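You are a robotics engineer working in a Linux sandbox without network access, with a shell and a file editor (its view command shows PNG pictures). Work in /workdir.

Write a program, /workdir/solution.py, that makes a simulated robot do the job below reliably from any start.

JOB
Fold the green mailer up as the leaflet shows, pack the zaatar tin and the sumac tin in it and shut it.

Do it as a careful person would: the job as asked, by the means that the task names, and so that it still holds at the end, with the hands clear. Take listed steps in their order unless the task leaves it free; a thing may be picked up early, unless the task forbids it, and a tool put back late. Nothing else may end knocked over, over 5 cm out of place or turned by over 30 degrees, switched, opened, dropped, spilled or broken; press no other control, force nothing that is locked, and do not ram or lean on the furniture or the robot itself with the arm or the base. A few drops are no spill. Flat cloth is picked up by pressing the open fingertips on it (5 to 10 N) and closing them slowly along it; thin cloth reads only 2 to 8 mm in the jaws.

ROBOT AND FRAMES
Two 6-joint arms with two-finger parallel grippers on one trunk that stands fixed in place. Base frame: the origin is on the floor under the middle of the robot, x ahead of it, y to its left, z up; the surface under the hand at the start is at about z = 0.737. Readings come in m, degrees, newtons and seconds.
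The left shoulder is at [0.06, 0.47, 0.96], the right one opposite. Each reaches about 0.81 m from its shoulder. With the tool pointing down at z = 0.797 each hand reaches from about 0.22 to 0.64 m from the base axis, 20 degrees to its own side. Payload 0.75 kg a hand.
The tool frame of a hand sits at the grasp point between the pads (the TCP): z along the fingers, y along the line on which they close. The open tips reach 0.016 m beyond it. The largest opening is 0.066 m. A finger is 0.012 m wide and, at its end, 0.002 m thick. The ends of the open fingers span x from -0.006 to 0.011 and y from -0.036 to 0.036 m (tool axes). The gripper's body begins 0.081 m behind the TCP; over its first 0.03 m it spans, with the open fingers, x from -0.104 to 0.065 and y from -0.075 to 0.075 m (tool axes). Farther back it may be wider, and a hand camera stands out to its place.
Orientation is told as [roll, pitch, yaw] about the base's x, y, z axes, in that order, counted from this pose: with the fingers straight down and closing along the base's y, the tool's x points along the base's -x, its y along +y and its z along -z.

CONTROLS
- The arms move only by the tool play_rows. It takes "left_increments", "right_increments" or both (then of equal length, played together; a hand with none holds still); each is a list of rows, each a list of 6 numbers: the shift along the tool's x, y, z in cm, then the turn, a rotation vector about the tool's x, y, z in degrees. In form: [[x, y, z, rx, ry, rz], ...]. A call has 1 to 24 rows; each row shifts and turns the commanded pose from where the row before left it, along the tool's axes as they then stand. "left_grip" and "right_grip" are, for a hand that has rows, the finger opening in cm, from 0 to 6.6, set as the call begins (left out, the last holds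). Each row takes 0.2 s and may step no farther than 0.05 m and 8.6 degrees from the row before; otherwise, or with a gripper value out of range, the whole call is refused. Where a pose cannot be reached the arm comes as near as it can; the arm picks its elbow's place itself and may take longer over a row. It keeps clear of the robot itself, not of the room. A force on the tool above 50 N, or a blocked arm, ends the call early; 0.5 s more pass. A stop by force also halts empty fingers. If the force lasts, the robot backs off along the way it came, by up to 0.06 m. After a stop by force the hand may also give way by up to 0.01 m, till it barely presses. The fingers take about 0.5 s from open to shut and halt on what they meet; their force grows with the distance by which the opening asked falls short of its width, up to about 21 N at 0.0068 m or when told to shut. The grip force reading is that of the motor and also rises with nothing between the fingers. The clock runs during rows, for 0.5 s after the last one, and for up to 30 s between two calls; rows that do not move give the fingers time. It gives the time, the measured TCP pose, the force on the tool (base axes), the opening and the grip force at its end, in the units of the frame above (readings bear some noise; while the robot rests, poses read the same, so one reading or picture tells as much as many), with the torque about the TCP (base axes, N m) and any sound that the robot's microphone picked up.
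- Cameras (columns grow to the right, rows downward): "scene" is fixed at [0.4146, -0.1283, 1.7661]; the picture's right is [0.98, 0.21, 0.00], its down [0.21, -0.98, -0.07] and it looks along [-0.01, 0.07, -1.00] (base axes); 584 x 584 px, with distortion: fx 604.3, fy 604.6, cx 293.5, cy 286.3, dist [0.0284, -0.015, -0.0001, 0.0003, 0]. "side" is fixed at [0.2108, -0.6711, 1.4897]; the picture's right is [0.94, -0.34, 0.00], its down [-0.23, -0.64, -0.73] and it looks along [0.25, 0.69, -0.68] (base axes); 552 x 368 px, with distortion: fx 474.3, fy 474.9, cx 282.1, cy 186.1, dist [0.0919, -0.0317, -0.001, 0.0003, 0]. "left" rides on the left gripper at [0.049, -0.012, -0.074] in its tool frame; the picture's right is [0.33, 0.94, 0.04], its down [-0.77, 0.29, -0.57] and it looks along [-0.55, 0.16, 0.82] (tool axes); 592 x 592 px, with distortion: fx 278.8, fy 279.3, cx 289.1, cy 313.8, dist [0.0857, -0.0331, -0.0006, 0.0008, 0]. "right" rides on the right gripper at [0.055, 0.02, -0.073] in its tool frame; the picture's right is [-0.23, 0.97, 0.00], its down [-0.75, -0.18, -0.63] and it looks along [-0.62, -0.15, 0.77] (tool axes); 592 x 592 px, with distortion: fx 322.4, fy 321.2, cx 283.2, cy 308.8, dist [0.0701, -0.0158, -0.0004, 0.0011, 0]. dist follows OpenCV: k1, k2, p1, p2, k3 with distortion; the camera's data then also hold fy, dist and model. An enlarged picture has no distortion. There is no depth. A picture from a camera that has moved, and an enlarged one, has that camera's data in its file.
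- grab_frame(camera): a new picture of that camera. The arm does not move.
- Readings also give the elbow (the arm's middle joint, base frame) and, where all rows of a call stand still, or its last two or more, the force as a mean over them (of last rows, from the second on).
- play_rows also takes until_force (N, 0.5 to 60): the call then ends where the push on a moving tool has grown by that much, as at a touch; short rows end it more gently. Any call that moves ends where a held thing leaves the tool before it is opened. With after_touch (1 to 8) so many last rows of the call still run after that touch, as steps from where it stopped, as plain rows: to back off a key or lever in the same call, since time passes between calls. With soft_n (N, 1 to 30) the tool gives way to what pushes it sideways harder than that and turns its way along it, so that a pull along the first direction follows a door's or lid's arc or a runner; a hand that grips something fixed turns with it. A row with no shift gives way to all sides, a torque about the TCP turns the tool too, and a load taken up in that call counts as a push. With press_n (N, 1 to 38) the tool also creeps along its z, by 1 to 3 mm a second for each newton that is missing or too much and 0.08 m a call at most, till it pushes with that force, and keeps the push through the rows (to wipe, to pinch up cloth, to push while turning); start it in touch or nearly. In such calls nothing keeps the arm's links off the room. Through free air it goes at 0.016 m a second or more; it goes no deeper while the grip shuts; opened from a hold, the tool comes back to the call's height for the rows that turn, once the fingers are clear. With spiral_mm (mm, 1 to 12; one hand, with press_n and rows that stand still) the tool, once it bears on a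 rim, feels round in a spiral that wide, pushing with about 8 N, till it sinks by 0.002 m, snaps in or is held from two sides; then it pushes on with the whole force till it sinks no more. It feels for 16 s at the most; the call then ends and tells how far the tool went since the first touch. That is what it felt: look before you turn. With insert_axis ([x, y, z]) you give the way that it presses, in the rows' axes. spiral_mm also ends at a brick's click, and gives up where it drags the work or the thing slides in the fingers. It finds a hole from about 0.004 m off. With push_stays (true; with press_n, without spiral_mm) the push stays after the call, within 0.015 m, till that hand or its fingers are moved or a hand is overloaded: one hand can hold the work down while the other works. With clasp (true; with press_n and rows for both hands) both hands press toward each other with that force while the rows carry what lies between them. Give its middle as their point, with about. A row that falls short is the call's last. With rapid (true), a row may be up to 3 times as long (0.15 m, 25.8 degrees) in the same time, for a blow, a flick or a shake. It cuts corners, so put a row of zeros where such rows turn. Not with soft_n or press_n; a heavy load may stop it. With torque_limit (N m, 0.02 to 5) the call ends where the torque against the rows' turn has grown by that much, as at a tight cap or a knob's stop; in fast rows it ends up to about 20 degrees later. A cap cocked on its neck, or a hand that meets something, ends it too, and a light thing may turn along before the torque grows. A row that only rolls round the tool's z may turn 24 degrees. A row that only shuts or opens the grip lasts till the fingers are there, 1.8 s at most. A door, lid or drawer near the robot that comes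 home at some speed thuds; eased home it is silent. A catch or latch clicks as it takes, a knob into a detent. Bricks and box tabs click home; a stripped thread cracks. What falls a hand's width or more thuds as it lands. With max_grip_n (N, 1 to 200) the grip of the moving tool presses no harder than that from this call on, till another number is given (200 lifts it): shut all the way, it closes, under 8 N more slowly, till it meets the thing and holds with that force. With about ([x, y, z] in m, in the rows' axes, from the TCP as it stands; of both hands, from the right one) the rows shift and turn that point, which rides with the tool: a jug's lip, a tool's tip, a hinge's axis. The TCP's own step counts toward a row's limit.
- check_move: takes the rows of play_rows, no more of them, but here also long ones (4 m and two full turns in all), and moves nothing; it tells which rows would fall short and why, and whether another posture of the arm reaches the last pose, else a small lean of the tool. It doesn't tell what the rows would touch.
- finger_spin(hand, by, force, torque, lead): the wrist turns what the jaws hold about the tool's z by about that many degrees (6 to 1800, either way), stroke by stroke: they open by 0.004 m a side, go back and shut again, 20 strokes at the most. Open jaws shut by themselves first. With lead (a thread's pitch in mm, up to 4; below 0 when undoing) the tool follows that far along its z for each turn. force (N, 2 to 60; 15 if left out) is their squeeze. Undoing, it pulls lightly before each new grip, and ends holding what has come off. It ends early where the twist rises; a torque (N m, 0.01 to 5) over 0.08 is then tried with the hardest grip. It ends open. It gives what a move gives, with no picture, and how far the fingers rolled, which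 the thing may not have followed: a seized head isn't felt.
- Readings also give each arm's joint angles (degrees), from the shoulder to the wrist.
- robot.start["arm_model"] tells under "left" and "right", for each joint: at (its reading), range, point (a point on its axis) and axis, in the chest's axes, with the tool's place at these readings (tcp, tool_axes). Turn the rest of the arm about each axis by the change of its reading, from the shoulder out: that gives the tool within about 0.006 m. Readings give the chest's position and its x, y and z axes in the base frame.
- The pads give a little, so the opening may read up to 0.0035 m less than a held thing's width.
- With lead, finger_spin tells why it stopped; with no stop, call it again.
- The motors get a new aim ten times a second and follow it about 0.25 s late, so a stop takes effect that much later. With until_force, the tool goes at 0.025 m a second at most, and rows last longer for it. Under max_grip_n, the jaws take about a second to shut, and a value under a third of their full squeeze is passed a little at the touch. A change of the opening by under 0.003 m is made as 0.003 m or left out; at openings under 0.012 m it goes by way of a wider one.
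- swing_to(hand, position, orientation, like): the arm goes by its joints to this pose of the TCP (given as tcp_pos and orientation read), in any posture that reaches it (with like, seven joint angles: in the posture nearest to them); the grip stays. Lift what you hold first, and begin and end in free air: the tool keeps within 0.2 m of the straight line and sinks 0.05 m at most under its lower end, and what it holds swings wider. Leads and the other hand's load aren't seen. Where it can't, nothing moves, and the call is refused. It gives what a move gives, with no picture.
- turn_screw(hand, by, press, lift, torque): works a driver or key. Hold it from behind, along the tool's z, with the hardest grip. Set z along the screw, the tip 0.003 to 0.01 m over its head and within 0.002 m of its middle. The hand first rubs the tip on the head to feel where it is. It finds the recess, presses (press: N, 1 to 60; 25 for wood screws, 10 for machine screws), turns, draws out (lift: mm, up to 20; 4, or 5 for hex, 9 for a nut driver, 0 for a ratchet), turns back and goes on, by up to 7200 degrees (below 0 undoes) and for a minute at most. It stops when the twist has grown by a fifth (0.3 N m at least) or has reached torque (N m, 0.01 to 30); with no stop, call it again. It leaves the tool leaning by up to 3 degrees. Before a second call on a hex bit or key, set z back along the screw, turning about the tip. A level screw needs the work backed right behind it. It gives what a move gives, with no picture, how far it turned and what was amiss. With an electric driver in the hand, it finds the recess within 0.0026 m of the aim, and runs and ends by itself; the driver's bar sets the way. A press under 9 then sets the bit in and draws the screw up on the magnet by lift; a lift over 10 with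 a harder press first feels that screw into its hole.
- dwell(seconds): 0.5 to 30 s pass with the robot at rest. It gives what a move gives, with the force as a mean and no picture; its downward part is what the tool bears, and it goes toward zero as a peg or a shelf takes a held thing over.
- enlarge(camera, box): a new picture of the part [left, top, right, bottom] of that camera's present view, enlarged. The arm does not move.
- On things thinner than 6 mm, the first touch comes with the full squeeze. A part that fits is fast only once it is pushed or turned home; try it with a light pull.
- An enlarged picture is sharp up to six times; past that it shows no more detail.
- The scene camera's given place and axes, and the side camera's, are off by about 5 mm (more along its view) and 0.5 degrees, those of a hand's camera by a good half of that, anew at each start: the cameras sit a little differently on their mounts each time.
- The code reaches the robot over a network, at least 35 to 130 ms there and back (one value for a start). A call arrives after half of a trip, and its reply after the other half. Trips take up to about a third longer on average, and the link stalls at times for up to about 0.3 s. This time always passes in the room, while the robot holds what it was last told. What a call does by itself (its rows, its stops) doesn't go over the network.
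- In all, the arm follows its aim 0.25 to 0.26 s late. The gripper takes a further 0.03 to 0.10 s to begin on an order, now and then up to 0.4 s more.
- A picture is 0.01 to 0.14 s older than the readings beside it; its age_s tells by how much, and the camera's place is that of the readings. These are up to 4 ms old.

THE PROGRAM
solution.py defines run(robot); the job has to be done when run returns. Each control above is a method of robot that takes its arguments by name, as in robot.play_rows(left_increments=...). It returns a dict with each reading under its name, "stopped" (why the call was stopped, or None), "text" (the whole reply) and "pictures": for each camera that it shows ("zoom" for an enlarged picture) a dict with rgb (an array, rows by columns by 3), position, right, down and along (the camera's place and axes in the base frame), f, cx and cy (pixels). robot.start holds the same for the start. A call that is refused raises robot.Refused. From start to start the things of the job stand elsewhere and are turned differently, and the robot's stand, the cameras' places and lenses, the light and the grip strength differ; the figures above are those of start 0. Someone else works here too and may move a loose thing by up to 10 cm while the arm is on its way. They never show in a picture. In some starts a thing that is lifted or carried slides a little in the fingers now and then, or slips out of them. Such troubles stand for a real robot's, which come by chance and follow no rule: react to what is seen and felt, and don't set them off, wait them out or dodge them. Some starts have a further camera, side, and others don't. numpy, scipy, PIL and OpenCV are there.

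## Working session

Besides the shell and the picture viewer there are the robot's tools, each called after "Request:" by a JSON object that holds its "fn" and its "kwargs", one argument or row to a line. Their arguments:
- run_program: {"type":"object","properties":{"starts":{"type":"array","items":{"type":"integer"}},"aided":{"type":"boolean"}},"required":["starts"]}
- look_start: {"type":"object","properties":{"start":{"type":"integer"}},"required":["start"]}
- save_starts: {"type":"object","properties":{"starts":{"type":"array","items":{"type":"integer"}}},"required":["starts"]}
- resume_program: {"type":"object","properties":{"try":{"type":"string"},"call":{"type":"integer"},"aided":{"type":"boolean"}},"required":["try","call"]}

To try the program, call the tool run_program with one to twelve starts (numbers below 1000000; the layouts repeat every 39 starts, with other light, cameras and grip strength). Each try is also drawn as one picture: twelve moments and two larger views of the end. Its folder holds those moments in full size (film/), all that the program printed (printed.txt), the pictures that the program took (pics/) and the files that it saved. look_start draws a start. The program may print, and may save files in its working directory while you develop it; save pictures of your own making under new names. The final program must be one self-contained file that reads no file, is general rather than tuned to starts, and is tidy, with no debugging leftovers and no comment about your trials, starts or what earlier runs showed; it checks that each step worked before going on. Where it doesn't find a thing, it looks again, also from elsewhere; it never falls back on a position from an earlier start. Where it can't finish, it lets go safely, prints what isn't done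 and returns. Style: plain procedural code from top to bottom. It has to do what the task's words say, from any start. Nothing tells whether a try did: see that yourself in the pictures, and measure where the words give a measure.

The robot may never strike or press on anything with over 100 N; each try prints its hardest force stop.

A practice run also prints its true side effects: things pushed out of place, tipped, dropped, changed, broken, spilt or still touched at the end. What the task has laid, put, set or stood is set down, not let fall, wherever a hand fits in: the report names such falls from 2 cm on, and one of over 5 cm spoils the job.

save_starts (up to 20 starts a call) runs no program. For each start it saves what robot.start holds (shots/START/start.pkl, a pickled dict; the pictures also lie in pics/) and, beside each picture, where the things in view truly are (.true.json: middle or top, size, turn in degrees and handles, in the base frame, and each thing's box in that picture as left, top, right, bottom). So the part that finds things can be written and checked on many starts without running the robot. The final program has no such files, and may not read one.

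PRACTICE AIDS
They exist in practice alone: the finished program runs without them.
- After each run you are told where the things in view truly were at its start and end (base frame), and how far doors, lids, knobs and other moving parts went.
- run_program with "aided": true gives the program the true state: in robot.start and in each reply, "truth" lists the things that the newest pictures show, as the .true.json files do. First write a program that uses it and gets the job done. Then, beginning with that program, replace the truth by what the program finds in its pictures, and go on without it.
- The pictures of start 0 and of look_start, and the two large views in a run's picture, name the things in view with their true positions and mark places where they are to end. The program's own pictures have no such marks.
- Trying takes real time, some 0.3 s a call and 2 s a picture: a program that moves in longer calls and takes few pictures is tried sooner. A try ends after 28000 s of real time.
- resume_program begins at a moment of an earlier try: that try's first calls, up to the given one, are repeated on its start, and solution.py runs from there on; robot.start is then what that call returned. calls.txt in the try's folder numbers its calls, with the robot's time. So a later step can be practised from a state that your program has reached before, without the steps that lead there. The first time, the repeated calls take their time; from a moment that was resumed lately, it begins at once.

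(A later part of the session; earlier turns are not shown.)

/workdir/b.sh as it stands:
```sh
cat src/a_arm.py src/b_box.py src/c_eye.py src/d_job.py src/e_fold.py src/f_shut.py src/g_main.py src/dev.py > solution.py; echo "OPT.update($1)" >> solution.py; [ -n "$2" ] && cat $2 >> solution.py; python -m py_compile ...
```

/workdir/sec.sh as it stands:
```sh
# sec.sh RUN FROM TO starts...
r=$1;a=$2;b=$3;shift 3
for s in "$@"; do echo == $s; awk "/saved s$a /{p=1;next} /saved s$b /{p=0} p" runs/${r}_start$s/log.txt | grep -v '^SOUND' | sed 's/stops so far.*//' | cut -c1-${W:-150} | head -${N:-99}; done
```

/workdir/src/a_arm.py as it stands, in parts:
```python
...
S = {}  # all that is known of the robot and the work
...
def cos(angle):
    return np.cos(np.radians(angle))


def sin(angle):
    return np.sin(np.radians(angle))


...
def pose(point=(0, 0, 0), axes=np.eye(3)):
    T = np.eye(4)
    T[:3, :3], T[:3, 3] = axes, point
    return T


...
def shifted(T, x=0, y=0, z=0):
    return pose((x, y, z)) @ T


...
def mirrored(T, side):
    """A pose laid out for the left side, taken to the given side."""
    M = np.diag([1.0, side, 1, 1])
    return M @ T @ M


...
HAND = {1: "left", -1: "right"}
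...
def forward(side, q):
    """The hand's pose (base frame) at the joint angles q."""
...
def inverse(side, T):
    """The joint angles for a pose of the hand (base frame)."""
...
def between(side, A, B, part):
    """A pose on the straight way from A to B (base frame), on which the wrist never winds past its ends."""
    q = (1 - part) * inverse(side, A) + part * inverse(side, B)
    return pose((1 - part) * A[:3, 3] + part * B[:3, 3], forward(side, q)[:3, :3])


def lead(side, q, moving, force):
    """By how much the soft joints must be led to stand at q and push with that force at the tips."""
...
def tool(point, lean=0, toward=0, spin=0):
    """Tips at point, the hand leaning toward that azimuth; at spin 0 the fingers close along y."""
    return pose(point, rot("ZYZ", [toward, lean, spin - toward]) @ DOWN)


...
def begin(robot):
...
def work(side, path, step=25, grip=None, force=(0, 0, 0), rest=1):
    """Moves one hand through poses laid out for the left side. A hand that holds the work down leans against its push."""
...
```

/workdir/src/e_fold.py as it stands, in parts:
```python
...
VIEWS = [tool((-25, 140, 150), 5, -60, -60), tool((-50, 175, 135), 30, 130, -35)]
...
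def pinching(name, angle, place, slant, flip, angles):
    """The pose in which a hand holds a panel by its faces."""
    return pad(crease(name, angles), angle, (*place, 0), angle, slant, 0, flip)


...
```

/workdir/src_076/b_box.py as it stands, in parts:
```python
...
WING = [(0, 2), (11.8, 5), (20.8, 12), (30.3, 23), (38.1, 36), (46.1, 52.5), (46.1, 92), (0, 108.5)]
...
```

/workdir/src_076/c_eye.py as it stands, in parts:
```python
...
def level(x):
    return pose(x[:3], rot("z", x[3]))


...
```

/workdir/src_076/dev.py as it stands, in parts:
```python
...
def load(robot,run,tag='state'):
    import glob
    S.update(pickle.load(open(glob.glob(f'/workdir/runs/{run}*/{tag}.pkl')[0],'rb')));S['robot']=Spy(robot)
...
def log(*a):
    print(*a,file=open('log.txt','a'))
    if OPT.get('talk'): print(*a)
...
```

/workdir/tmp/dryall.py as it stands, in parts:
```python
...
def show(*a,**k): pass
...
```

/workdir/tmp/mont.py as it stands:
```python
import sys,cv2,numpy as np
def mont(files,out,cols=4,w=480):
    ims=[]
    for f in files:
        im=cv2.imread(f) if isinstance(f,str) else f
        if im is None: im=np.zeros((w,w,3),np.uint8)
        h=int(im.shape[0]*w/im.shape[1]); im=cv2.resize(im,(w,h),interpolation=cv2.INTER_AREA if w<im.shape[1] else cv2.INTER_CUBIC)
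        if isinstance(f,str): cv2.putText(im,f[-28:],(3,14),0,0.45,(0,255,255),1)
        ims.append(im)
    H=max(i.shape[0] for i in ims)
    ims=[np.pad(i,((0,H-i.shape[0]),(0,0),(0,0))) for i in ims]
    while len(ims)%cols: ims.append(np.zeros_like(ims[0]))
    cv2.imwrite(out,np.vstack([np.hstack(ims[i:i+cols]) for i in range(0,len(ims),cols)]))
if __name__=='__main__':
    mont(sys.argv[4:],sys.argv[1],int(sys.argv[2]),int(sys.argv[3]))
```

```bash
cd /workdir; head -12 runs/078_start17/log.txt | cut -c1-120; W=190 sh sec.sh 078 8 9 2 27 13 | cut -c1-190
```

```text
blank [316.1  10.9] 41 0.84
board [277.9 315.8] 12 [191. 110.] 0.86
slid Le[8,11,-5]F[4,-2,-4] box[304,20,733,41,0]
board [278.1 316.8] 12 [191. 110.] 0.87
slid Le[8,10,-4]F[6,-3,-5] 
board [277.7 317.1] 10 [190. 110.] 0.86
slid Le[8,9,-3]F[5,-3,-4] 
board [277.9 317.6] 12 [189. 110.] 0.82
slid Le[8,8,-3]F[4,-3,-3] 
FAIL t 104.8 the board does not slide aside make_room:940 clear_board:897
blank [316.1  10.9] 41 0.84
board [279.9 319.3] 14 [187. 109.] 0.8
== 2
L24 topR=7/19 innerR=37/27 187
on Le[-1,-1,-2]F[-6,4,10] box[-1,-2,0,0,0] bearL=90 outerR=46 topR=19 innerR=27 fearR=91 bearR=84
drawn Le[0,2,-1]F[8,-2,13]  front=90 back=91 bearL=98 bearR=87
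pressed Le[-1,2,-2]F[8,-4,22] 
L25 front=92 back=91 bearL=89/98 topR=7/19 innerR=38/27 312
STOP Le[1,6,-1]F[-1,0,4] Re[47,43,1]F[3,2,-3] box[1,3,0,2,0] front=91 fearL=95 bearL=104 wingL=1 outerR=50 topR=21 innerR=23 
FAIL t 648.2 stopped in row 11 (right hand): the arm was blocked (hand on something outside); the commanded pose is now the lock_side_wall:1505 iron_top:1217
L26 front=53? back=68? lid=-1 tuck=10? outerL=0 topL=-0 innerL=4/0 fearL=80 bearL=86 wingL=-7/1 topR=7/19 innerR=38/23 [3, 5, 1] 244
L27 front=53? back=67? lid=1 tuck=5? outerR=48 topR=7/19 innerR=34/23 fearR=90 bearR=84 wingR=-7/1 49
FAIL t 685.9 right hand would fall short: row 7, 8, 9, 10, 11, 12, 13, 14, 15, 16, 17, 18, 19, 20, 21, 22, 23, 24 (row 7: j lock_side_wall:1499 hold_front:1123
L28 front=54 back=64? lid=2 tuck=3? outerL=1 topL=0 innerL=0 fearL=81 bearL=87 wingL=-3/1 topR=7/19 innerR=34/23 155
L29 front=53 back=65? lid=1? tuck=5? outerR=48 topR=7/19 innerR=33/23 fearR=90 bearR=83 wingR=-10/1 51
FAIL t 721.0 right hand would fall short: row 7, 8, 9, 10, 11, 12, 13, 14, 15, 16, 17, 18, 19, 20, 21, 22, 23, 24 (row 7: j lock_side_wall:1499 hold_front:1123
== 27
L23 62
on Le[-4,1,-2]F[-4,3,7] box[0,3,1,2,0] bearL=86 outerR=47 topR=7 innerR=35 fearR=91 bearR=87
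drawn Le[-3,3,-1]F[5,0,12]  back=90 fearL=97 bearL=98
pressed Le[-3,2,-2]F[-1,5,23]  front=90 fearL=99 bearL=100
L24 front=92 back=89 fearL=90/100 bearL=87/102 551
laid Re[-1,4,3]F[-4,-3,5] box[-1,2,1,2,0] fearL=100 bearL=102 outerR=90 topR=16 innerR=56 bearR=90
(12, np.float64(64.4)) Re[-10,5,-2]F[-3,-3,15]  topR=25 innerR=76
(24, np.float64(58.0)) Re[-10,0,-7]F[2,0,21]  outerR=84 topR=88 innerR=27 bearR=89
(32, np.float64(57.5)) Re[-11,-2,-5]F[3,3,33]  topR=91 innerR=18 fearR=89
(39, np.float64(57.6)) Re[-10,-2,-4]F[6,5,41] 
L25 fearL=90/101 bearL=89/102 outerR=49? topR=46/50 innerR=49/40 777
level Re[-1,0,0]F[-3,-6,1] box[-2,2,1,1,0] outerR=82 topR=64 innerR=47
(40, 41) Re[0,-2,-4]F[-4,-7,3]  outerR=86 topR=68 innerR=59
(40, 40) Re[-2,-3,-5]F[0,-1,4]  topR=80 innerR=64
(32, 33) Re[-2,-2,-5]F[1,2,4]  outerR=88 topR=88 innerR=70
(24, 23) Re[-2,0,-2]F[0,3,11]  innerR=76
STOP Le[-4,-1,-2]F[-1,0,3] Re[-2,-6,-2]F[0,0,-1] box[-2,3,1,1,0] fearL=102 bearL=104 outerR=90 topR=70 innerR=106 stopped in row 2 (right hand): the held thing left the tool; the commanded p
(16, 16) Re[-2,-2,-3]F[2,2,-4]  front=92 back=91
('shut', 8.4) Re[-3,0,-4]F[4,7,-3]  fearL=104 bearL=105 innerR=111
(15, 8.4, 8) Re[-3,0,-2]F[1,1,13] box[-3,3,1,1,0]
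(28, 8.4, 8) Re[-3,0,1]F[-5,-7,28] 
(38, 8.4, 8) Re[-3,0,2]F[-4,-8,36]  innerR=110
up Re[2,0,2]F[0,0,-5] box[-2,3,1,1,0] fearL=105 bearL=107 outerR=51 topR=50 innerR=65 bearR=88
pressed Re[-2,-1,-2]F[1,0,25] box[-3,3,1,1,0] outerR=49 topR=53 innerR=69
L26 fearL=90/105 bearL=90/107 outerR=48? topR=89/50 innerR=26/65 575
FAIL t 625.4 the tabs did not catch lock_side_wall:1508
L27 front=55? back=68? lid=-1? tuck=0? outerL=-1 topL=0 innerL=4/0 fearL=85 bearL=84 wingL=15/0 topR=85/47 innerR=24/61 91
L28 front=54? back=62? lid=8? tuck=1? wingL=6/0 outerR=48 topR=86/47 innerR=15/61 fearR=87 bearR=81/87 wingR=-8/1 235
FAIL t 652.9 right hand would fall short: row 1, 5, 6, 7 (row 1: joint 6 at its end (1 is at the shoulder); short by 0.008  lock_side_wall:1499 hold_front:1122 pinch:1077
L29 front=55 back=67? lid=2 tuck=-3 outerL=-2 topL=0 innerL=5/0 fearL=86 bearL=85 wingL=-13/0 topR=87/47 innerR=16/61 88
L30 front=54? back=66? lid=3? tuck=-3? outerR=48 topR=87/47 innerR=13/61 fearR=88 bearR=81/87 wingR=-7/1 156
FAIL t 690.0 right hand would fall short: row 1, 5, 6, 7 (row 1: joint 6 at its end (1 is at the shoulder); short by 0.007  lock_side_wall:1499 hold_front:1122 pinch:1077
== 13
L24 topR=7/10 ERR[-0.   2.8  0.6]t0 1713
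on Le[-4,1,-1]F[-6,2,8] box[1,2,0,0,0] front=89 bearL=85 outerR=47 topR=10 innerR=30 fearR=91 bearR=87
drawn Le[-2,3,-1]F[6,-1,12]  front=90 back=86 fearL=93 bearL=97
pressed Le[-2,4,-1]F[8,-4,20]  back=88
L25 front=94/91 back=87 fearL=88/92 bearL=84/96 [1, 3, 0] 331
laid Re[0,1,3]F[-4,-3,5] box[0,-1,0,1,0] front=91 fearL=92 bearL=95 outerR=90 topR=21 innerR=44 bearR=90
(12, np.float64(63.5)) Re[-10,5,-3]F[-4,-2,13]  topR=41 innerR=61
(24, np.float64(58.0)) Re[-10,-1,-7]F[-4,-4,25]  outerR=85 topR=91 innerR=21 bearR=89
(32, np.float64(57.6)) Re[-11,-2,-5]F[-4,-5,35]  topR=93 innerR=17
(39, np.float64(57.5)) Re[-11,-2,-4]F[6,3,40]  innerR=15 fearR=90
L26 front=90 fearL=88/92 bearL=84/95 outerR=48? topR=46/51 innerR=42/33 462
level Re[0,0,-1]F[-4,-6,2] box[-1,-1,0,0,0] outerR=90 topR=66 innerR=38
(40, 40) Re[0,-5,-2]F[-4,-6,0]  outerR=87 topR=77 innerR=50
(40, 40) Re[-2,-4,-3]F[1,0,3]  outerR=88 topR=88 innerR=54
STOP Le[-3,4,0]F[-1,0,4] Re[-2,-7,-13]F[-1,-1,0]  front=89 back=86 outerR=89 topR=98 innerR=58 stopped in row 4 (right hand): the held thing left the tool; the commanded pose is now the meas
(32, 32) Re[-2,-2,-3]F[-2,1,4]  front=90 back=88 bearL=91
(24, 26) Re[-2,1,1]F[5,7,0]  innerR=62
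(16, 22) Re[-2,3,0]F[5,8,-1]  topR=89 innerR=75
('shut', 17.2) Re[-3,3,0]F[4,7,-4] box[-1,-1,1,0,1] outerL=1 topR=78 innerR=92
(15, 16.8, 11) Re[-3,3,1]F[-3,-3,15] box[-1,-2,0,0,0] outerR=90 topR=75 innerR=94
(28, 15.6, 11) Re[-2,2,4]F[-2,-1,35] box[-1,-1,0,0,0] topR=74 innerR=98
(38, 15.2, 11) Re[-3,2,5]F[-2,-3,48] 
up Re[1,1,2]F[-1,0,-5]  topR=71 innerR=102
pressed Re[-3,0,-1]F[0,-2,21] 
L27 fearL=88/92 bearL=84/91 outerR=84/89 topR=89/72 innerR=101 218
L28 lid=-24/1 tuck=-3/-0 fearL=83/88 bearL=84 outerR=90/48 topR=90/52 innerR=90/56 bearR=90/87 wingR=-3/1 ERR[-7.7  2.9 -2.9]t0 [7, -3, 4] 2238
```

```bash
cd /workdir && for s in 33 0 5 22 24 30; do echo == $s; sed -n '/saved s8 /,/saved s11 /p' runs/078_start$s/log.txt | grep -E "^\(39|^\(32, 3|^\(24, 2|^\(16|shut|^\(38|^up|SOUND|STOP" | sed 's/np.float64//; s/box\[[^]]*\]//; s/stopped in.*//; s/SOUND {.heard.: //; s/ [fb]ear.=[0-9]*//g; s/F\[[^]]*,/F[/g' | cut -c1-70 | tr '\n' '|' | sed 's/(39/\n(39/g'; echo; done
```

```text
== 33

(39, (56.7)) Re[-9,-1,-5]F[36]  outerR=84 innerR=18|(32, 32) Re[-1,0,-2]F[4]  outerR=88 topR=84 innerR=70|(24, 24) Re[-1,1,-1]F[6]  topR=88 innerR=76|(16, 18) Re[-1,2,-1]F[-4]  front=90 topR=78 innerR=91|('shut', 8.8) Re[-1,-1,-3]F[-8]  outerR=90 topR=70 innerR=110|'click, click'}|(38, 9.2, 2) Re[-3,-1,-4]F[24] |up Re[3,-1,2]F[-4]  outerL=1|
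(39, (59.0)) Le[-10,0,-3]F[43]  innerL=12|(32, 33) Le[-1,1,-5]F[3]  topL=91 innerL=66|STOP Le[-1,3,-5]F[6] Re[1,-2,1]F[2]  topL=89 innerL=74 |(24, 24) Le[-1,-1,-1]F[-3] |(16, 17) Le[-1,-2,-1]F[0]  topL=76 innerL=95|('shut', 8.4) Le[-1,0,-4]F[-3]  outerL=90 topL=70 innerL=110|'click, click'}|(38, 8.8, 8) Le[-1,0,2]F[34]  topL=81 innerL=99 heard: click, click|up Le[-1,-1,0]F[-4]  innerL=98|
== 0

(39, (57.4)) Re[-10,-1,-4]F[38]  outerR=83|(32, 33) Re[0,-1,-3]F[3]  topR=86 innerR=70|(24, 24) Re[0,0,-2]F[5]  outerR=89 topR=88 innerR=75|(16, 17) Re[0,1,-2]F[-6]  topR=75 innerR=96|('shut', 8.8) Re[0,0,-4]F[-8]  outerR=90 topR=70 innerR=110|'click, click'}|(38, 9.5, 3) Re[-2,0,-3]F[27] |up Re[0,2,0]F[-6]  front=91|
(39, (56.6)) Le[-15,2,-5]F[42] |(32, 32) Le[-2,1,0]F[5]  innerL=55|(24, 26) Le[-2,-2,3]F[-1]  innerL=60|(16, 22) Le[-3,-4,2]F[-2]  outerL=89 topL=91 innerL=72|('shut', 14.6) Le[-4,-2,0]F[-5]  topL=73 innerL=99|(38, 9.2, 2) Le[-4,1,-4]F[34]  topL=74 innerL=106|up Le[1,1,2]F[-5]  topL=78 innerL=101|'click, click'}|
== 5

(39, (57.6)) Re[-9,-1,-4]F[39]  innerR=18|(32, 32) Re[-1,-2,-1]F[4]  outerR=88 topR=83 innerR=72|(24, 23) Re[-1,-1,0]F[6]  outerR=90 topR=85 innerR=79|(16, 17) Re[-1,0,-1]F[-4]  topR=74 innerR=97|('shut', 9.0) Re[-1,-2,-2]F[-8]  topR=70 innerR=110|'click, click'}|(38, 9.0, 2) Re[-2,-2,-4]F[33] |up Re[1,0,2]F[-5]  innerR=99|
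(39, (57.9)) Le[-11,2,-4]F[43] |(32, 33) Le[-1,2,-4]F[3]  topL=93 innerL=63|(24, 25) Le[-1,0,0]F[0]  topL=92 innerL=70|(16, 19) Le[-2,-2,-1]F[0]  topL=80 innerL=88|('shut', 9.0) Le[-2,2,-3]F[-1]  outerL=90 topL=71 innerL=109|'click, click'}|(38, 9.0, 2) Le[-2,1,-4]F[34] |up Le[-1,-1,-1]F[-5]  innerL=99|
== 22

(39, (57.3)) Re[-11,-3,-4]F[42] |(32, 32) Re[1,0,-2]F[4]  front=91 outerR=90 topR=99 innerR=55|STOP Le[-4,1,0]F[3] Re[2,-3,-5]F[-2]  front=90 outerR=89 topR=84 inner|(24, 24) Re[1,0,-2]F[3]  front=91 back=87|(16, 17) Re[-2,2,-2]F[-8]  topR=75 innerR=95|('shut', 8.8) Re[-3,1,-3]F[-9]  outerR=90 topR=70 innerR=110|'click, click'}|(38, 9.0, 1) Re[-5,0,-5]F[24]  topR=81 innerR=100 heard: click, click|up Re[1,0,2]F[-4]  innerR=98|
(39, (57.4)) Le[-11,3,-4]F[44] |STOP Le[0,3,-8]F[2] Re[0,-1,0]F[4]  back=88 outerL=90 innerL=50 |(32, 30) Le[0,1,-2]F[4]  innerL=55|(24, 25) Le[0,-2,2]F[-2]  outerL=89 innerL=62|(16, 17) Le[0,-2,1]F[-2]  topL=76 innerL=94|('shut', 8.5) Le[0,0,-2]F[-7]  topL=74 innerL=106|'click, click'}|(38, 8.8, 10) Le[0,0,4]F[35]  topL=85 innerL=96|up Le[0,0,1]F[-4]  back=89 innerL=94|
== 24

(39, (57.5)) Re[-10,0,-4]F[41]  innerR=18|(32, 33) Re[0,0,-2]F[4]  topR=87 innerR=67|(24, 25) Re[1,1,-2]F[6]  topR=90 innerR=73|(16, 17) Re[0,2,-3]F[-4]  topR=75 innerR=96|('shut', 8.7) Re[-1,-1,-5]F[-8]  outerR=90 topR=70 innerR=110|'click, click'}|(38, 9.1, 3) Re[-2,-1,-3]F[26] |up Re[3,3,2]F[-5]  innerR=99|
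(39, (55.6)) Le[-11,2,-6]F[40] |(32, 30) Le[2,2,-3]F[3]  outerL=88 topL=85 innerL=72|STOP Le[2,3,-4]F[2] Re[0,-2,0]F[4]  innerL=78 |(24, 23) Le[2,1,-1]F[-3]  topL=87|(16, 17) Le[0,-1,-1]F[0]  topL=75 innerL=96|('shut', 8.7) Le[0,1,-4]F[-4]  outerL=90 topL=70 innerL=110|'click, click'}|(38, 9.1, 7) Le[0,1,1]F[34] |up Le[1,0,0]F[-4]  front=90|
== 30

(39, (57.9)) Re[-9,-3,-4]F[37] |(32, 32) Re[-2,-1,-1]F[4]  outerR=90 topR=99 innerR=54|(24, 26) Re[-1,1,2]F[14]  innerR=60|(16, 19) Re[-1,2,2]F[0]  outerR=89 topR=81 innerR=87|('shut', 8.7) Re[-2,-2,-1]F[-6]  outerR=90 topR=70 innerR=110|'click, click'}|(38, 9.2, 2) Re[-2,-2,-4]F[30] |up Re[2,-1,0]F[-6]  innerR=98|
(39, (57.2)) Le[-14,1,-4]F[41]  topL=94 innerL=15|(32, 30) Le[-2,0,-2]F[4]  outerL=89 topL=93 innerL=62|STOP Le[-2,4,-4]F[0] Re[-2,-2,-2]F[0]  topL=90 innerL=73 |(24, 25) Le[-3,-1,0]F[-1]  innerL=72|(16, 16) Le[-2,-2,-1]F[-3]  topL=70 innerL=106|('shut', 8.7) Le[-3,0,-4]F[-2]  outerL=90 innerL=110|'click, click'}|(38, 9.0, 1) Le[-4,1,-5]F[25] |up Le[1,-1,1]F[-3]  innerL=98|
```

```bash
cd /workdir && cat > tmp/t13.py <<'EOF'
exec(open('src/fake.py').read())
S['box']=level((395,-25,741,-1))
def seq(g,Ts):
    Ts=[S['box']@mirrored(T,g) for T in Ts]
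    for A,B in zip(Ts,Ts[1:]):
        print(' | '.join(str(inverse(g,between(g,A,B,p))[3:].round().astype(int).tolist()) for p in np.linspace(0,1,7)))
at=lambda y,z: tool((-10, y, z), 70, 90, -90) @ pose((-6, 0, 0))
seq(-1,[VIEWS[0],at(175,140),at(170,64)])
for g,h,sl in ((-1,33,12),(-1,25,21),(1,25,21)):
  for a in (40,55,90):
    print(g,h,sl,a)
    path=[pinching("front", x, (h, -51), -sl, 1, {}) for x in (a,90)]
    seq(g,[VIEWS[0],shifted(path[0], y=40, z=110), shifted(path[0], -42 * cos(a), 0, 42 * sin(a)),*path][1:])
import pickle
for n in (24,25,26,27):
    d=pickle.load(open(f'runs/078_start2/look{n}.pkl','rb'));print(n,[inverse(g,d['box']@d['hands'][g]).round() for g in HAND])
for s in ('s6','s7','s8'): r=pickle.load(open(f'runs/078_start2/{s}.pkl','rb'))['reply'];print(r['right_joint angles'])
EOF
python tmp/t13.py
```

```text
[-1, 74, -13] | [13, 79, -36] | [27, 81, -56] | [41, 80, -76] | [55, 76, -97] | [71, 71, -120] | [90, 66, -145]
[90, 66, -145] | [91, 66, -148] | [92, 66, -150] | [93, 66, -152] | [94, 66, -155] | [95, 66, -157] | [96, 66, -159]
-1 33 12 40
[-81, 43, -135] | [-82, 43, -132] | [-83, 44, -129] | [-84, 44, -126] | [-85, 45, -124] | [-86, 45, -122] | [-87, 46, -120]
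[-87, 46, -120] | [-88, 45, -119] | [-89, 45, -118] | [-90, 44, -117] | [-92, 44, -117] | [-93, 44, -116] | [-94, 43, -115]
[-94, 43, -115] | [-70, 46, -79] | [-50, 50, -39] | [-34, 52, 4] | [-20, 52, 49] | [-6, 48, 94] | [11, 41, 135]
-1 33 12 55
[-52, 34, -166] | [-54, 34, -162] | [-57, 33, -158] | [-59, 33, -155] | [-61, 33, -152] | [-63, 32, -148] | [-65, 32, -146]
[-65, 32, -146] | [-66, 31, -144] | [-68, 31, -143] | [-69, 30, -142] | [-71, 30, -141] | [-72, 29, -140] | [-73, 28, -139]
[-73, 28, -139] | [-56, 33, -94] | [-41, 37, -49] | [-28, 40, -2] | [-16, 42, 44] | [-3, 42, 91] | [11, 41, 135]
-1 33 12 90
[10, 54, 134] | [10, 53, 135] | [10, 51, 135] | [10, 50, 135] | [10, 49, 136] | [10, 48, 136] | [10, 47, 136]
[10, 47, 136] | [10, 46, 136] | [10, 45, 136] | [11, 44, 136] | [11, 43, 135] | [11, 42, 135] | [11, 41, 135]
[11, 41, 135] | [11, 41, 135] | [11, 41, 135] | [11, 41, 135] | [11, 41, 135] | [11, 41, 135] | [11, 41, 135]
-1 25 21 40
[-102, 35, -118] | [-103, 36, -115] | [-104, 37, -112] | [-105, 39, -109] | [-106, 40, -107] | [-107, 41, -104] | [-108, 42, -102]
[-108, 42, -102] | [-110, 42, -101] | [-111, 41, -100] | [-113, 41, -99] | [-114, 41, -98] | [-115, 41, -98] | [-117, 41, -97]
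[-117, 41, -97] | [-80, 42, -71] | [-53, 47, -39] | [-33, 51, 1] | [-16, 49, 43] | [2, 42, 85] | [27, 30, 118]
-1 25 21 55
[-66, 21, -155] | [-71, 21, -148] | [-75, 21, -143] | [-79, 22, -137] | [-84, 22, -132] | [-88, 22, -126] | [-92, 23, -121]
[-92, 23, -121] | [-95, 22, -119] | [-97, 22, -117] | [-100, 22, -115] | [-102, 22, -113] | [-104, 22, -111] | [-107, 21, -109]
[-107, 21, -109] | [-76, 26, -76] | [-52, 31, -38] | [-33, 35, 2] | [-15, 36, 44] | [3, 34, 84] | [27, 30, 118]
-1 25 21 90
[21, 44, 123] | [21, 43, 123] | [22, 41, 123] | [22, 40, 123] | [22, 38, 123] | [23, 37, 123] | [23, 36, 123]
[23, 36, 123] | [24, 35, 122] | [25, 34, 121] | [25, 33, 120] | [26, 32, 120] | [27, 31, 119] | [27, 30, 118]
[27, 30, 118] | [27, 30, 118] | [27, 30, 118] | [27, 30, 118] | [27, 30, 118] | [27, 30, 118] | [27, 30, 118]
1 25 21 40
[97, 34, 125] | [98, 35, 122] | [99, 36, 120] | [100, 37, 117] | [101, 38, 115] | [102, 39, 112] | [103, 40, 110]
[103, 40, 110] | [104, 39, 109] | [106, 39, 109] | [107, 39, 108] | [108, 39, 107] | [110, 38, 106] | [111, 38, 106]
[111, 38, 106] | [78, 41, 75] | [53, 46, 40] | [34, 50, -2] | [17, 50, -45] | [0, 44, -88] | [-23, 35, -124]
1 25 21 55
[59, 22, 162] | [63, 22, 157] | [67, 22, 152] | [70, 23, 147] | [74, 23, 143] | [77, 23, 139] | [80, 23, 135]
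[80, 23, 135] | [82, 22, 133] | [84, 22, 131] | [86, 22, 129] | [88, 21, 128] | [90, 21, 126] | [92, 20, 125]
[92, 20, 125] | [68, 26, 85] | [48, 31, 44] | [30, 35, 0] | [14, 37, -44] | [-2, 37, -86] | [-23, 35, -124]
1 25 21 90
[-19, 47, -127] | [-19, 46, -127] | [-19, 45, -127] | [-20, 43, -127] | [-20, 42, -127] | [-20, 41, -127] | [-20, 40, -128]
[-20, 40, -128] | [-21, 39, -127] | [-21, 38, -126] | [-22, 37, -126] | [-22, 37, -125] | [-23, 36, -125] | [-23, 35, -124]
[-23, 35, -124] | [-23, 35, -124] | [-23, 35, -124] | [-23, 35, -124] | [-23, 35, -124] | [-23, 35, -124] | [-23, 35, -124]
24 [array([-49.,  32.,  73.,   1.,  80.,  13.]), array([ 52.,  32.,  99.,  10.,  39., 137.])]
25 [array([-35.,  45., 100., -99.,  52., 143.]), array([ 46.,  21.,  91.,  -1.,  73., -11.])]
26 [array([-50.,  31.,  75.,   1.,  79.,  13.]), array([   9.,   17.,  128.,   94.,   62., -142.])]
27 [array([-50.,  31.,  75.,   1.,  79.,  13.]), array([ 46.,  23.,  88.,  -1.,  74., -13.])]
[50.1, 31.5, 0.0, 104.8, 22.7, 31.3, 124.3]
[45.8, 22.3, 0.0, 88.9, -3.0, 74.5, -8.8]
[46.1, 21.8, 0.0, 90.0, -3.1, 73.7, -7.4]
```

```bash
cd /workdir && grep -n " 64[0-9]\.[0-9] s" runs/078_start2/calls.txt | cut -c1-260; ls runs/078_start2/pics | grep png | tail -14 | tr '\n' ' '
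```

```text
519:519 640.4 s check_move
520:520 645.0 s play_rows
521:521 645.2 s check_move
522:522 648.2 s play_rows
523:523 648.3 s enlarge
524:524 648.5 s check_move
525:525 649.7 s play_rows
526:526 649.8 s check_move
501_right.png 512_side.png 513_zoom.png 518_right.png 521_right.png 543_left.png 563_right.png 568_zoom.png 581_left.png 585_right.png 595_zoom.png 602_left.png 608_right.png 618_zoom.png 
```

```bash
cd /workdir && python tmp/mont.py tmp/m.png 3 420 runs/078_start2/pics/563_right.png runs/078_start2/pics/568_zoom.png runs/078_start2/pics/512_side.png; sed -n '508,523p' runs/078_start2/calls.txt | tr '\n' ';'
```

```text
508 627.3 s check_move;509 628.5 s play_rows;510 628.6 s check_move;511 629.9 s play_rows;512 630.0 s check_move;513 632.5 s play_rows;514 632.6 s check_move;515 638.0 s play_rows;516 638.2 s check_move;517 639.4 s play_rows;518 639.5 s grab_frame;519 640.4 s check_move;520 645.0 s play_rows;521 645.2 s check_move;522 648.2 s play_rows;523 648.3 s enlarge;
```

View /workdir/tmp/m.png

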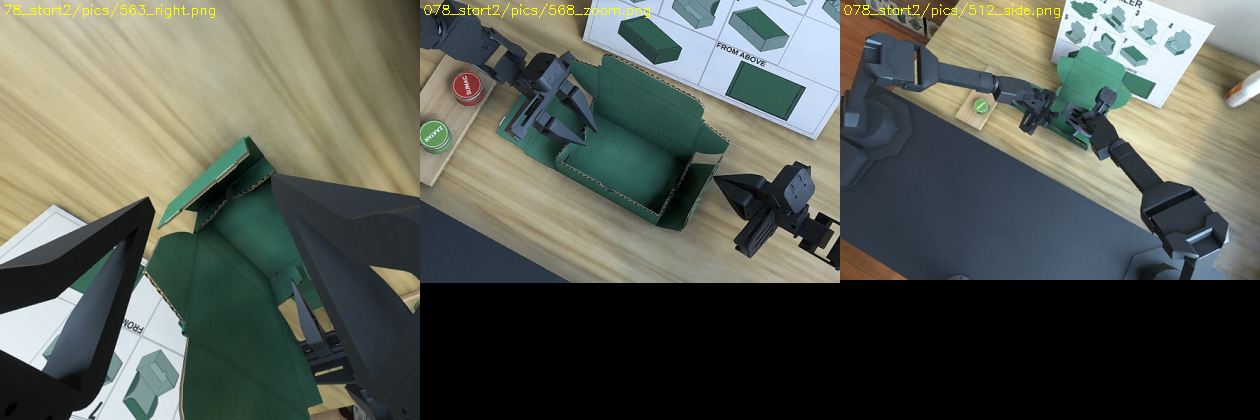

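```bash
cd /workdir && cat > tmp/x.py <<'EOF'
def run(robot):
    begin(robot);load(robot,'078_start2','s8');S['reply']=robot.start
    d=pickle.load(open('/workdir/runs/078_start2/look25.pkl','rb'));S['box']=d['box'];S['angles']=d['angles'];S['zs']=0
    at=lambda y,z: tool((-10, y, z), 70, 90, -90) @ pose((-6, 0, 0))
    S['aim']={1:S['box']@d['hands'][1],-1:S['box']@mirrored(at(170,64),-1)};S['force']={1:np.zeros(3),-1:np.zeros(3)}
    q=inverse(-1,S['aim'][-1]);q0=inverse(-1,S['box']@mirrored(at(175,140),-1));S['moving'][-1]=np.sign(q-q0)
    S['command'][-1]=forward(-1,q+lead(-1,q,S['moving'][-1],(0,0,0))-S['offsets'][-1])
    for y,z in ((150,66),(135,67),(125,68),(115,69),(105,70),(95,72),(85,70),(76,68)):
        work(-1,at(y,z),10,force=(0,-3,0),rest=0);show((y,S['reply']['right_joint angles']),[-1])
EOF
sh b.sh "talk=1" tmp/x.py; W=170 sh sec.sh 078 9 10 24 | cut -c1-170;  W=170 sh sec.sh 078 15 16 24 | tail -3
```

```text
== 24
L29 98
('in', 5, -1, -1) box[-2,-2,-3,1,0] front=89 fearL=90 bearL=83
top Le[-10,-15,1]F[-5,7,1] 
L30 topL=4/-0 innerL=-3/0 115
('in', 5, -10, -3) box[-2,-1,-3,0,0]
top Le[-9,-15,1]F[-6,8,2] 
L31 topL=3/-0 innerL=-0 110
('in', 5, -11, 0) 
top Le[-11,-14,1]F[-5,8,1] 
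L32 topL=4/-0 innerL=-2 131
FAIL t 737.8 the card does not come off the table lift_side_wall:1489 lift_panel:1411
L33 lid=0 tuck=0 outerL=1? topL=4? innerL=-2? fearL=89 bearL=83 wingL=-0 [0, -6, 0] 96
L34 lid=0 tuck=1 topL=4/1 wingR=3 529
L35 107
('in', 5, -2, -4) box[-2,-3,-3,0,0] innerR=89
top Le[-10,-15,-1]F[-6,8,1] 
L36 topL=3/-1 innerL=-1 108
('in', 5, 1, -4) box[-1,-2,-3,0,0]
top Le[-10,-15,1]F[-6,8,0] box[-1,-3,-3,-1,0] topL=2 innerL=2
L37 topL=4 innerL=-0 ERR[-2.5  0.2 -0.7]t0 114
('in', 5, 1, 1) box[-2,-2,-3,0,0]
top Le[1,-6,2]F[-4,9,1] box[-1,-3,-3,0,0] topL=18 innerL=48
L38 topL=5 innerL=9/19 ERR[-2.5  0.5 -0.5]t0 93
bent Le[-1,-1,-2]F[-6,9,1] box[-2,-2,-3,0,0] outerL=12 topL=4 innerL=19
L39 outerL=13? topL=8? innerL=12/19 ERR[-2.7  0.4 -0.6]t0 264
FAIL t 868.7 the side wall fell back lift_side_wall:1491
L40 lid=-0 tuck=1 outerL=10? topL=8/4 innerL=13/19 fearL=88 bearL=82 wingL=0 [-1, -4, 0] 68
L41 lid=0? tuck=1 topL=8/4 innerL=13/19 wingR=3 [0, 3, 0] 515
L42 innerL=13/19 [0, -4, 1] 101
bent Le[1,-3,0]F[-2,6,3] box[-2,-1,-3,0,0] lid=-0 outerL=90 topL=18 innerL=70 bearL=90
L43 outerL=45? topL=8 innerL=33 293
home Le[1,3,-5]F[6,-8,8] box[-1,-4,-3,-1,0] front=89 lid=91 tuck=88 wingL=89 wingR=89
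L56 lid=83/91 tuck=90 ERR[-0.1  3.1  0.3]t0 [0, -5, -2] 55
FAIL t 1213.4 the lid sprang open close_lid:1545
```

```bash
cd /workdir && for s in 30 0; do W=170 N=24 sh sec.sh 078 14 16 $s | sed 's/ top.=[0-9/]*//g; s/ inner.=[0-9/]*//g'; done
```

```text
== 30
L41 [-2, 10, -2] 330
L42 [1, -4, 1] 1065
('pinch', 2.1, 2.1) Le[1,0,1]F[4,-2,7] Re[1,-1,1]F[2,0,3] box[-3,8,-2,1,0] lid=-0 wingR=-1
(46, 98) Le[1,0,1]F[5,-5,2] Re[-2,3,-1]F[-4,-7,1] box[1,6,-2,3,0] lid=1 wingL=45 wingR=98
fork Le[-2,-1,-2]F[-4,7,2] Re[-3,0,-1]F[5,8,4] box[-1,2,-1,3,0] wingL=93 wingR=100
36 Le[-2,-1,-1]F[2,1,3] Re[-6,-4,-9]F[2,1,8] box[0,0,-2,1,0] lid=38 wingL=88
open Le[-3,-1,-1]F[6,-6,0] Re[0,-1,-2]F[0,3,-5] box[0,0,-2,0,0] back=91 lid=51 wingR=88
down Le[-2,0,-3]F[1,-3,6] box[-1,1,-2,0,0] lid=69
L43 lid=51/48 wingL=88 wingR=91/88 ERR[ 3.1 -2.4 -1.3]t0 64
twisted Le[1,2,-3]F[1,0,8] Re[-2,2,-2]F[-1,-1,0] box[1,4,-1,0,1] lid=53 tuck=97
L44 lid=52/48 tuck=50 wingR=91/88 ERR[ 2.7 -2.5 -1. ]t0 71
L45 wingR=91/88 ERR[2.8 1.3 0. ]t0 [0, -4, -1] 1464
saved s15 t 1163.9
backed Le[0,-2,2]F[-3,7,0] Re[2,0,-2]F[10,5,-5] box[-2,7,-2,2,0] lid=33 tuck=50 wingL=82 wingR=82
bent Le[9,1,5]F[-6,6,4] Re[1,-1,-1]F[6,1,-4] box[-3,6,-2,1,0] back=90 lid=20 tuck=154 wingL=52 wingR=57
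low Le[7,8,-6]F[-1,-1,2] Re[-3,1,0]F[3,1,-3] box[-7,9,-2,-1,0] lid=19 tuck=115
in Le[8,6,-5]F[-2,-1,-3] Re[-3,1,-1]F[4,2,-4]  lid=18 tuck=90
home Le[-3,2,-6]F[-2,-1,1] box[1,10,-1,-4,1] back=89 lid=9 tuck=150
L46 lid=13/23 tuck=105/87 wingL=92/51 wingR=88/57 ERR[ 4.   2.8 -1.1]t0 [34, 1, -15] 2502
L47 lid=23 tuck=89 wingL=88/51 wingR=91/57 [3, 3, 0] 2313
FAIL t 1204.0 the lid sprang open close_lid:1545
L48 lid=23 tuck=89 wingL=51 wingR=91/57 2296
L49 lid=23 tuck=91/87 wingR=57 [0, 3, 0] 716
backed Le[-4,-2,0]F[-3,3,2] Re[1,0,0]F[9,6,-6] box[-4,3,-2,1,0] lid=23 tuck=86
== 0
L40 [-2, 7, -1] 209
L41 [1, -3, 0] 1441
('pinch', 2.0, 2.0) Le[2,2,2]F[-1,2,2] Re[0,0,3]F[-5,-5,1] box[2,3,2,0,0] wingR=-1
(46, 98) Le[0,2,2]F[3,-4,2] Re[-4,3,1]F[-5,-7,1] box[5,4,2,0,0] lid=2 wingL=46 wingR=97
fork Le[0,2,-2]F[-5,9,-1] Re[-4,3,1]F[-4,-2,11] box[4,3,3,0,0] wingL=94 wingR=98
36 Le[0,0,0]F[2,0,4] Re[-8,-3,-7]F[1,2,8] box[5,0,4,-1,1] lid=39 wingL=88 wingR=96
open Le[-1,3,-2]F[2,-1,4] Re[-1,1,0]F[0,0,-5] box[5,-3,2,-2,0] back=91 lid=52 wingL=88 wingR=88
down Le[0,3,-3]F[3,-2,7]  lid=70
L42 lid=56 wingL=88 wingR=90 ERR[ 2.7 -1.5 -1.1]t0 [1, -3, -1] 39
twisted Le[1,4,-4]F[-4,6,4] Re[-1,1,1]F[-4,-2,2] box[5,0,2,1,0] lid=54 tuck=98
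L43 lid=54/51 tuck=50 ERR[ 2.6 -2.3 -0.6]t0 67
L44 ERR[1.8 2.8 1.2]t0 [1, -5, -2] 1203
saved s15 t 994.0
backed Le[-1,0,1]F[-4,8,1] Re[0,0,0]F[10,6,-5] box[2,4,2,2,0] lid=50 tuck=51
bent Le[6,1,4]F[-8,8,3] Re[0,0,1]F[3,-1,2] box[4,4,2,1,0] lid=51 tuck=127
low Le[6,4,0]F[0,-4,6] Re[-1,0,1]F[10,5,-4] box[2,5,2,0,0] lid=66 tuck=122
in Le[6,4,-1]F[2,-9,-2] Re[-1,1,0]F[-6,-5,3] 
STOP Le[-8,5,-3]F[1,-2,2] Re[-1,0,-1]F[-5,-3,1] box[-3,5,2,0,0] lid=80 tuck=98 wingL=88 stopped in row 15 (left hand): the held thing left the tool; the commanded pose is
home Le[5,5,-2]F[-5,7,17]  lid=91 tuck=88 wingR=89
L45 lid=90 tuck=90 ERR[1.6 5.2 0.2]t0 [-6, -2, -1] 990
```

Request:
{"fn": "resume_program", "kwargs": {
  "try": "078_start2",
  "call": 520,
  "aided": true
}}

```text
start 2: the program crashed; ended at 654 s after 14 calls; force stops 0; side effects: tin board was pushed out of place; parcel right inner is still touched; parcel left front ear is still touched; parcel left back ear is still touched; picture: runs/079_start2/film.png
truly, at the start (base frame, m): green mailer middle [0.238, -0.083, 0.74], turned -77.0 degrees; zaatar tin middle [0.281, 0.164, 0.762], turned 154.0 degrees; green mailer inside top [0.242, -0.082, 0.741], turned -77.0 degrees; sumac tin middle [0.377, 0.149, 0.762], turned 38.0 degrees; narrow beech board middle [0.324, 0.178, 0.744], turned -97.0 degrees; green mailer left back ear middle [0.295, 0.05, 0.74], turned to 0.0 degrees (shut 90.0, open 0.0); green mailer left lid wing middle [0.384, 0.056, 0.74], turned to 0.0 degrees (shut 90.0, open 0.0); green mailer left inner wall middle [0.197, 0.095, 0.74], turned to 0.0 degrees (shut 90.0, open 0.0); green mailer right back ear middle [0.347, -0.176, 0.74], turned to 0.0 degrees (shut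 90.0, open 0.0); green mailer left wall top middle [0.204, 0.065, 0.74], turned to 0.0 degrees (shut 90.0, open 0.0); green mailer back wall middle [0.323, -0.063, 0.74], turned to -0.0 degrees (shut 90.0, open 0.0); green mailer left outer wall middle [0.211, 0.035, 0.74], turned to -0.0 degrees (shut 90.0, open 0.0); green mailer right outer wall middle [0.265, -0.2, 0.74], turned to -0.0 degrees (shut 90.0, open 0.0); green mailer right lid wing middle [0.43, -0.143, 0.74], turned to 0.0 degrees (shut 90.0, open 0.0); green mailer right wall top middle [0.272, -0.231, 0.74], turned to 0.0 degrees (shut 90.0, open 0.0); green mailer lid middle [0.405, -0.044, 0.74], turned to -0.0 degrees (shut 90.0, open 0.0)
truly, at the end (base frame, m): green mailer middle [0.39, -0.028, 0.743], turned -93.0 degrees; zaatar tin middle [0.285, 0.259, 0.762], turned 162.0 degrees; green mailer inside top [0.394, -0.028, 0.744], turned -93.0 degrees; sumac tin middle [0.382, 0.257, 0.762], turned 46.0 degrees; green mailer right inner wall middle [0.385, -0.155, 0.822], turned to 21.9 degrees (shut 90.0, open 0.0); green mailer right wall top middle [0.385, -0.156, 0.792], turned to 22.0 degrees (shut 90.0, open 0.0); green mailer left back ear middle [0.427, 0.055, 0.766], turned to 102.8 degrees (shut 90.0, open 0.0); green mailer right lid wing middle [0.441, -0.13, 0.859], turned to 3.0 degrees (shut 90.0, open 0.0); green mailer right outer wall middle [0.385, -0.139, 0.767], turned to 50.2 degrees (shut 90.0, open 0.0); green mailer left outer wall middle [0.396, 0.093, 0.74], turned to 1.6 degrees (shut 90.0, open 0.0); green mailer right back ear middle [0.419, -0.12, 0.771], turned to 87.4 degrees (shut 90.0, open 0.0); green mailer left lid wing middle [0.451, 0.074, 0.854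], turned to 1.4 degrees (shut 90.0, open 0.0); green mailer left wall top middle [0.397, 0.123, 0.74], turned to -0.3 degrees (shut 90.0, open 0.0); green mailer back wall middle [0.449, -0.03, 0.77], turned to 90.8 degrees (shut 90.0, open 0.0); green mailer right front ear middle [0.353, -0.115, 0.771], turned to 91.1 degrees (shut 90.0, open 0.0); green mailer front wall middle [0.331, -0.025, 0.77], turned to 89.7 degrees (shut 90.0, open 0.0)
truly, parts that move: green mailer left back ear turns from 90 (shut) to 0 (open) degrees: 0 at the start, -1.4 to 168.8 on the way, 102.8 at the end; green mailer left lid wing turns from 90 (shut) to 0 (open) degrees: 0 at the start, 0 to 1.4 on the way, 1.4 at the end; green mailer left inner wall turns from 90 (shut) to 0 (open) degrees: 0 at the start, 0 to 0.5 on the way, 0.3 at the end; green mailer right back ear turns from 90 (shut) to 0 (open) degrees: 0 at the start, -1.3 to 160.9 on the way, 87.4 at the end; green mailer left wall top turns from 90 (shut) to 0 (open) degrees: 0 at the start, -0.3 to 0.1 on the way, -0.3 at the end; green mailer back wall turns from 90 (shut) to 0 (open) degrees: -0 at the start, -0 to 92.3 on the way, 90.8 at the end; green mailer left outer wall turns from 90 (shut) to 0 (open) degrees: -0 at the start, -0.7 to 2.6 on the way, 1.6 at the end; green mailer right outer wall turns from 90 (shut) to 0 (open) degrees: -0 at the start, -0 to 91.4 on the way, 50.2 at the end
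(150, [17.6, 35.0, 0.0, 125.9, 99.9, 66.2, -155.5]) Re[0,3,2]F[0,-1,-5] box[-1,-2,0,0,0] front=91 back=92 bearL=98 outerR=46 topR=19 innerR=27 fearR=91 bearR=88
(135, [19.9, 35.2, 0.0, 124.9, 101.9, 64.9, -155.1]) Re[0,2,1]F[-4,-4,3]  outerR=49
(125, [19.9, 35.6, 0.0, 124.3, 103.4, 64.4, -154.6]) Re[9,-7,-1]F[-5,-10,4] box[-1,-2,1,0,1]
(115, [20.0, 35.6, 0.0, 123.3, 104.2, 63.3, -153.5]) Re[17,-15,-2]F[-4,-14,3] box[-1,-2,4,0,3] outerL=3 fearL=94 bearL=101
(105, [20.0, 35.6, 0.0, 122.6, 105.4, 62.6, -153.0]) Re[26,-24,-1]F[-6,-21,6] box[-1,-1,4,0,3] topR=24 innerR=21
(95, [20.0, 35.5, 0.0, 121.7, 106.5, 61.6, -151.9]) Re[36,-33,-2]F[-3,-24,-3] box[-1,0,4,0,3] innerR=20
STOP Le[1,2,1]F[0,-2,4] Re[46,-32,-4]F[1,-1,-1] box[0,2,3,0,2] back=91 outerL=2 fearL=95 bearL=103 wingL=1 outerR=50 topR=22 innerR=22 wingR=3 stops so far: 1 stopped in row 2 (right hand): the arm was blocked (hand on something outside); the commanded pose is now the measured one
Traceback (most recent call last):
  File "solution.py", line 1759, in run
    work(-1,at(y,z),10,force=(0,-3,0),rest=0);show((y,S['reply']['right_joint angles']),[-1])
    ~~~~^^^^^^^^^^^^^^^^^^^^^^^^^^^^^^^^^^^^^
  File "solution.py", line 330, in work
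    move(paths, step, None if grip is None else {side: grip}, forces, rest)
    ~~~~^^^^^^^^^^^^^^^^^^^^^^^^^^^^^^^^^^^^^^^^^^^^^^^^^^^^^^^^^^^^^^^^^^^
  File "solution.py", line 274, in move
    play({side: poses[1:] + poses[-1:] * rest for side, poses in chain.items()}, grip or {})
    ~~~~^^^^^^^^^^^^^^^^^^^^^^^^^^^^^^^^^^^^^^^^^^^^^^^^^^^^^^^^^^^^^^^^^^^^^^^^^^^^^^^^^^^^
  File "solution.py", line 1744, in play
    if not n or n[0] not in [f.function for f in inspect.stack()]: return _play(commands,grip,**o)
                                                                          ~~~~~^^^^^^^^^^^^^^^^^^^
  File "solution.py", line 237, in play
    raise Failed(stopped)
<run_path>.Failed: stopped in row 2 (right hand): the arm was blocked (hand on something outside); the commanded pose is now the measured one
```

```bash
cd /workdir
for r in 078_start33 078_start5 078_start24 076_start19 078_start0; do echo $r $(sed -n '/saved s14 /,/saved s16 /p' runs/$r/log.txt | grep -E "^(down|L[0-9]|twisted|backed|bent|low|in |STOP|home)" | tail -n +3 | awk '{printf "%s:",$1; for(i=2;i<=NF;i++) if($i~/^(lid|tuck)=/) printf "%s,",$i; printf " "}'); done
python - <<'EOF'
import re,glob,collections
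R=collections.defaultdict(list)
for f in sorted(glob.glob('runs/078_*/log.txt')):
    st=0;L=open(f).read().split('\n')
    for i,l in enumerate(L):
        m=re.match(r'saved s(\d+)',l)
        if m: st=int(m.group(1))
        if l.startswith("('in'"):
            a=eval(l[:l.index(')')+1])[1:];e=re.search(r'e\[(.*?)\]',L[i+1]).group(1)
            k={2:'back',4:'fearR',7:'innerR',9:'innerL'}[st];m=re.search(k+r'=(-?\d+)',L[i+1])
            R[k].append(f"{f[14:-8]}:{a}e[{e}]>{m.group(1) if m else 0}".replace(' ',''))
for k,v in R.items(): print(k,*v)
EOF
```

```text
078_start33 down:lid=70, L40:lid=57, twisted:lid=56,tuck=99, L41:lid=59/56,tuck=50, L42: backed:tuck=51, bent:lid=54,tuck=128, low:lid=68,tuck=120, in: STOP:lid=80,tuck=98, home:lid=91,tuck=89, L43:lid=90,tuck=90,
078_start5 down:lid=70, L41:lid=55, twisted:lid=53,tuck=98, L42:lid=55,tuck=43/51, L43:tuck=43/51, backed:lid=52,tuck=51, bent:tuck=128, low:lid=66,tuck=123, in: STOP:lid=90,tuck=89, home: L44:lid=90,tuck=90,
078_start24 down:lid=70, L53:lid=56, twisted:lid=54,tuck=97, L54:lid=43,tuck=90/50, L55:tuck=92/50, backed:lid=42,tuck=53, bent:lid=53,tuck=123, low:lid=76,tuck=106, in: home:lid=91,tuck=88, L56:lid=83/91,tuck=90,
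076_start19 down:lid=69, L40:lid=57/53, twisted:lid=55,tuck=89, L41:lid=57,tuck=50/46, L42:tuck=50/46, backed:lid=53,tuck=46, bent:lid=49,tuck=123, low:lid=65,tuck=119, in: STOP:lid=74,tuck=101, home:lid=91,tuck=88, L43:lid=90,tuck=90,
078_start0 down:lid=70, L42:lid=56, twisted:lid=54,tuck=98, L43:lid=54/51,tuck=50, L44: backed:lid=50,tuck=51, bent:lid=51,tuck=127, low:lid=66,tuck=122, in: STOP:lid=80,tuck=98, home:lid=91,tuck=88, L45:lid=90,tuck=90,
back 0:(5,-1,2)e[-1,2,2]>35 13:(5,0,1)e[-1,2,1]>35 13:(5,-1,1)e[-2,2,1]>37 2:(5,0,1)e[-19,18,-4]>5 2:(5,0,1)e[-2,2,0]>37 22:(5,-1,0)e[-21,20,-4]>6 22:(5,-1,0)e[-2,2,0]>36 24:(5,1,2)e[-1,2,0]>35 24:(5,1,2)e[-2,3,0]>38 27:(5,-1,2)e[-1,2,2]>35 30:(5,-1,2)e[-1,1,1]>35 33:(5,0,0)e[-1,2,0]>35 5:(5,-1,1)e[-1,2,1]>34
fearR 0:(5,-1,-1)e[0,1,1]>46 13:(5,-1,-1)e[-3,2,2]>46 2:(5,-1,-2)e[-2,2,1]>46 22:(5,-1,-2)e[-1,3,2]>47 24:(5,-1,-1)e[0,2,1]>47 27:(5,-1,-1)e[-1,0,1]>45 30:(5,-1,-1)e[0,2,1]>46 33:(5,-3,-2)e[2,1,1]>43 5:(5,-1,-1)e[1,1,1]>46
innerR 0:(5,-1,0)e[2,4,3]>44 13:(5,-2,-2)e[1,1,1]>35 2:(5,0,-2)e[0,0,1]>17 22:(5,-1,-3)e[2,1,1]>23 24:(5,1,-2)e[2,7,1]>47 27:(5,-1,-1)e[0,1,1]>41 30:(5,-1,-1)e[-7,13,-1]>0 30:(5,-1,-1)e[2,1,1]>17 33:(5,-2,-3)e[2,3,2]>42 5:(5,-1,-1)e[-7,15,0]>8 5:(5,-1,-1)e[1,8,1]>55
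innerL 0:(5,-1,-2)e[0,-1,1]>31 22:(5,-1,-1)e[2,-2,1]>37 24:(5,-1,-1)e[-10,-15,1]>0 24:(5,-10,-3)e[-9,-15,1]>0 24:(5,-11,0)e[-11,-14,1]>0 24:(5,-2,-4)e[-10,-15,-1]>0 24:(5,1,-4)e[-10,-15,1]>2 24:(5,1,1)e[1,-6,2]>48 30:(5,-2,-2)e[-12,-15,1]>0 30:(5,0,-3)e[0,-2,1]>36 30:(5,-1,0)e[-4,-7,0]>41 33:(5,1,0)e[-1,-6,4]>55 5:(5,0,-1)e[1,-2,1]>41
```

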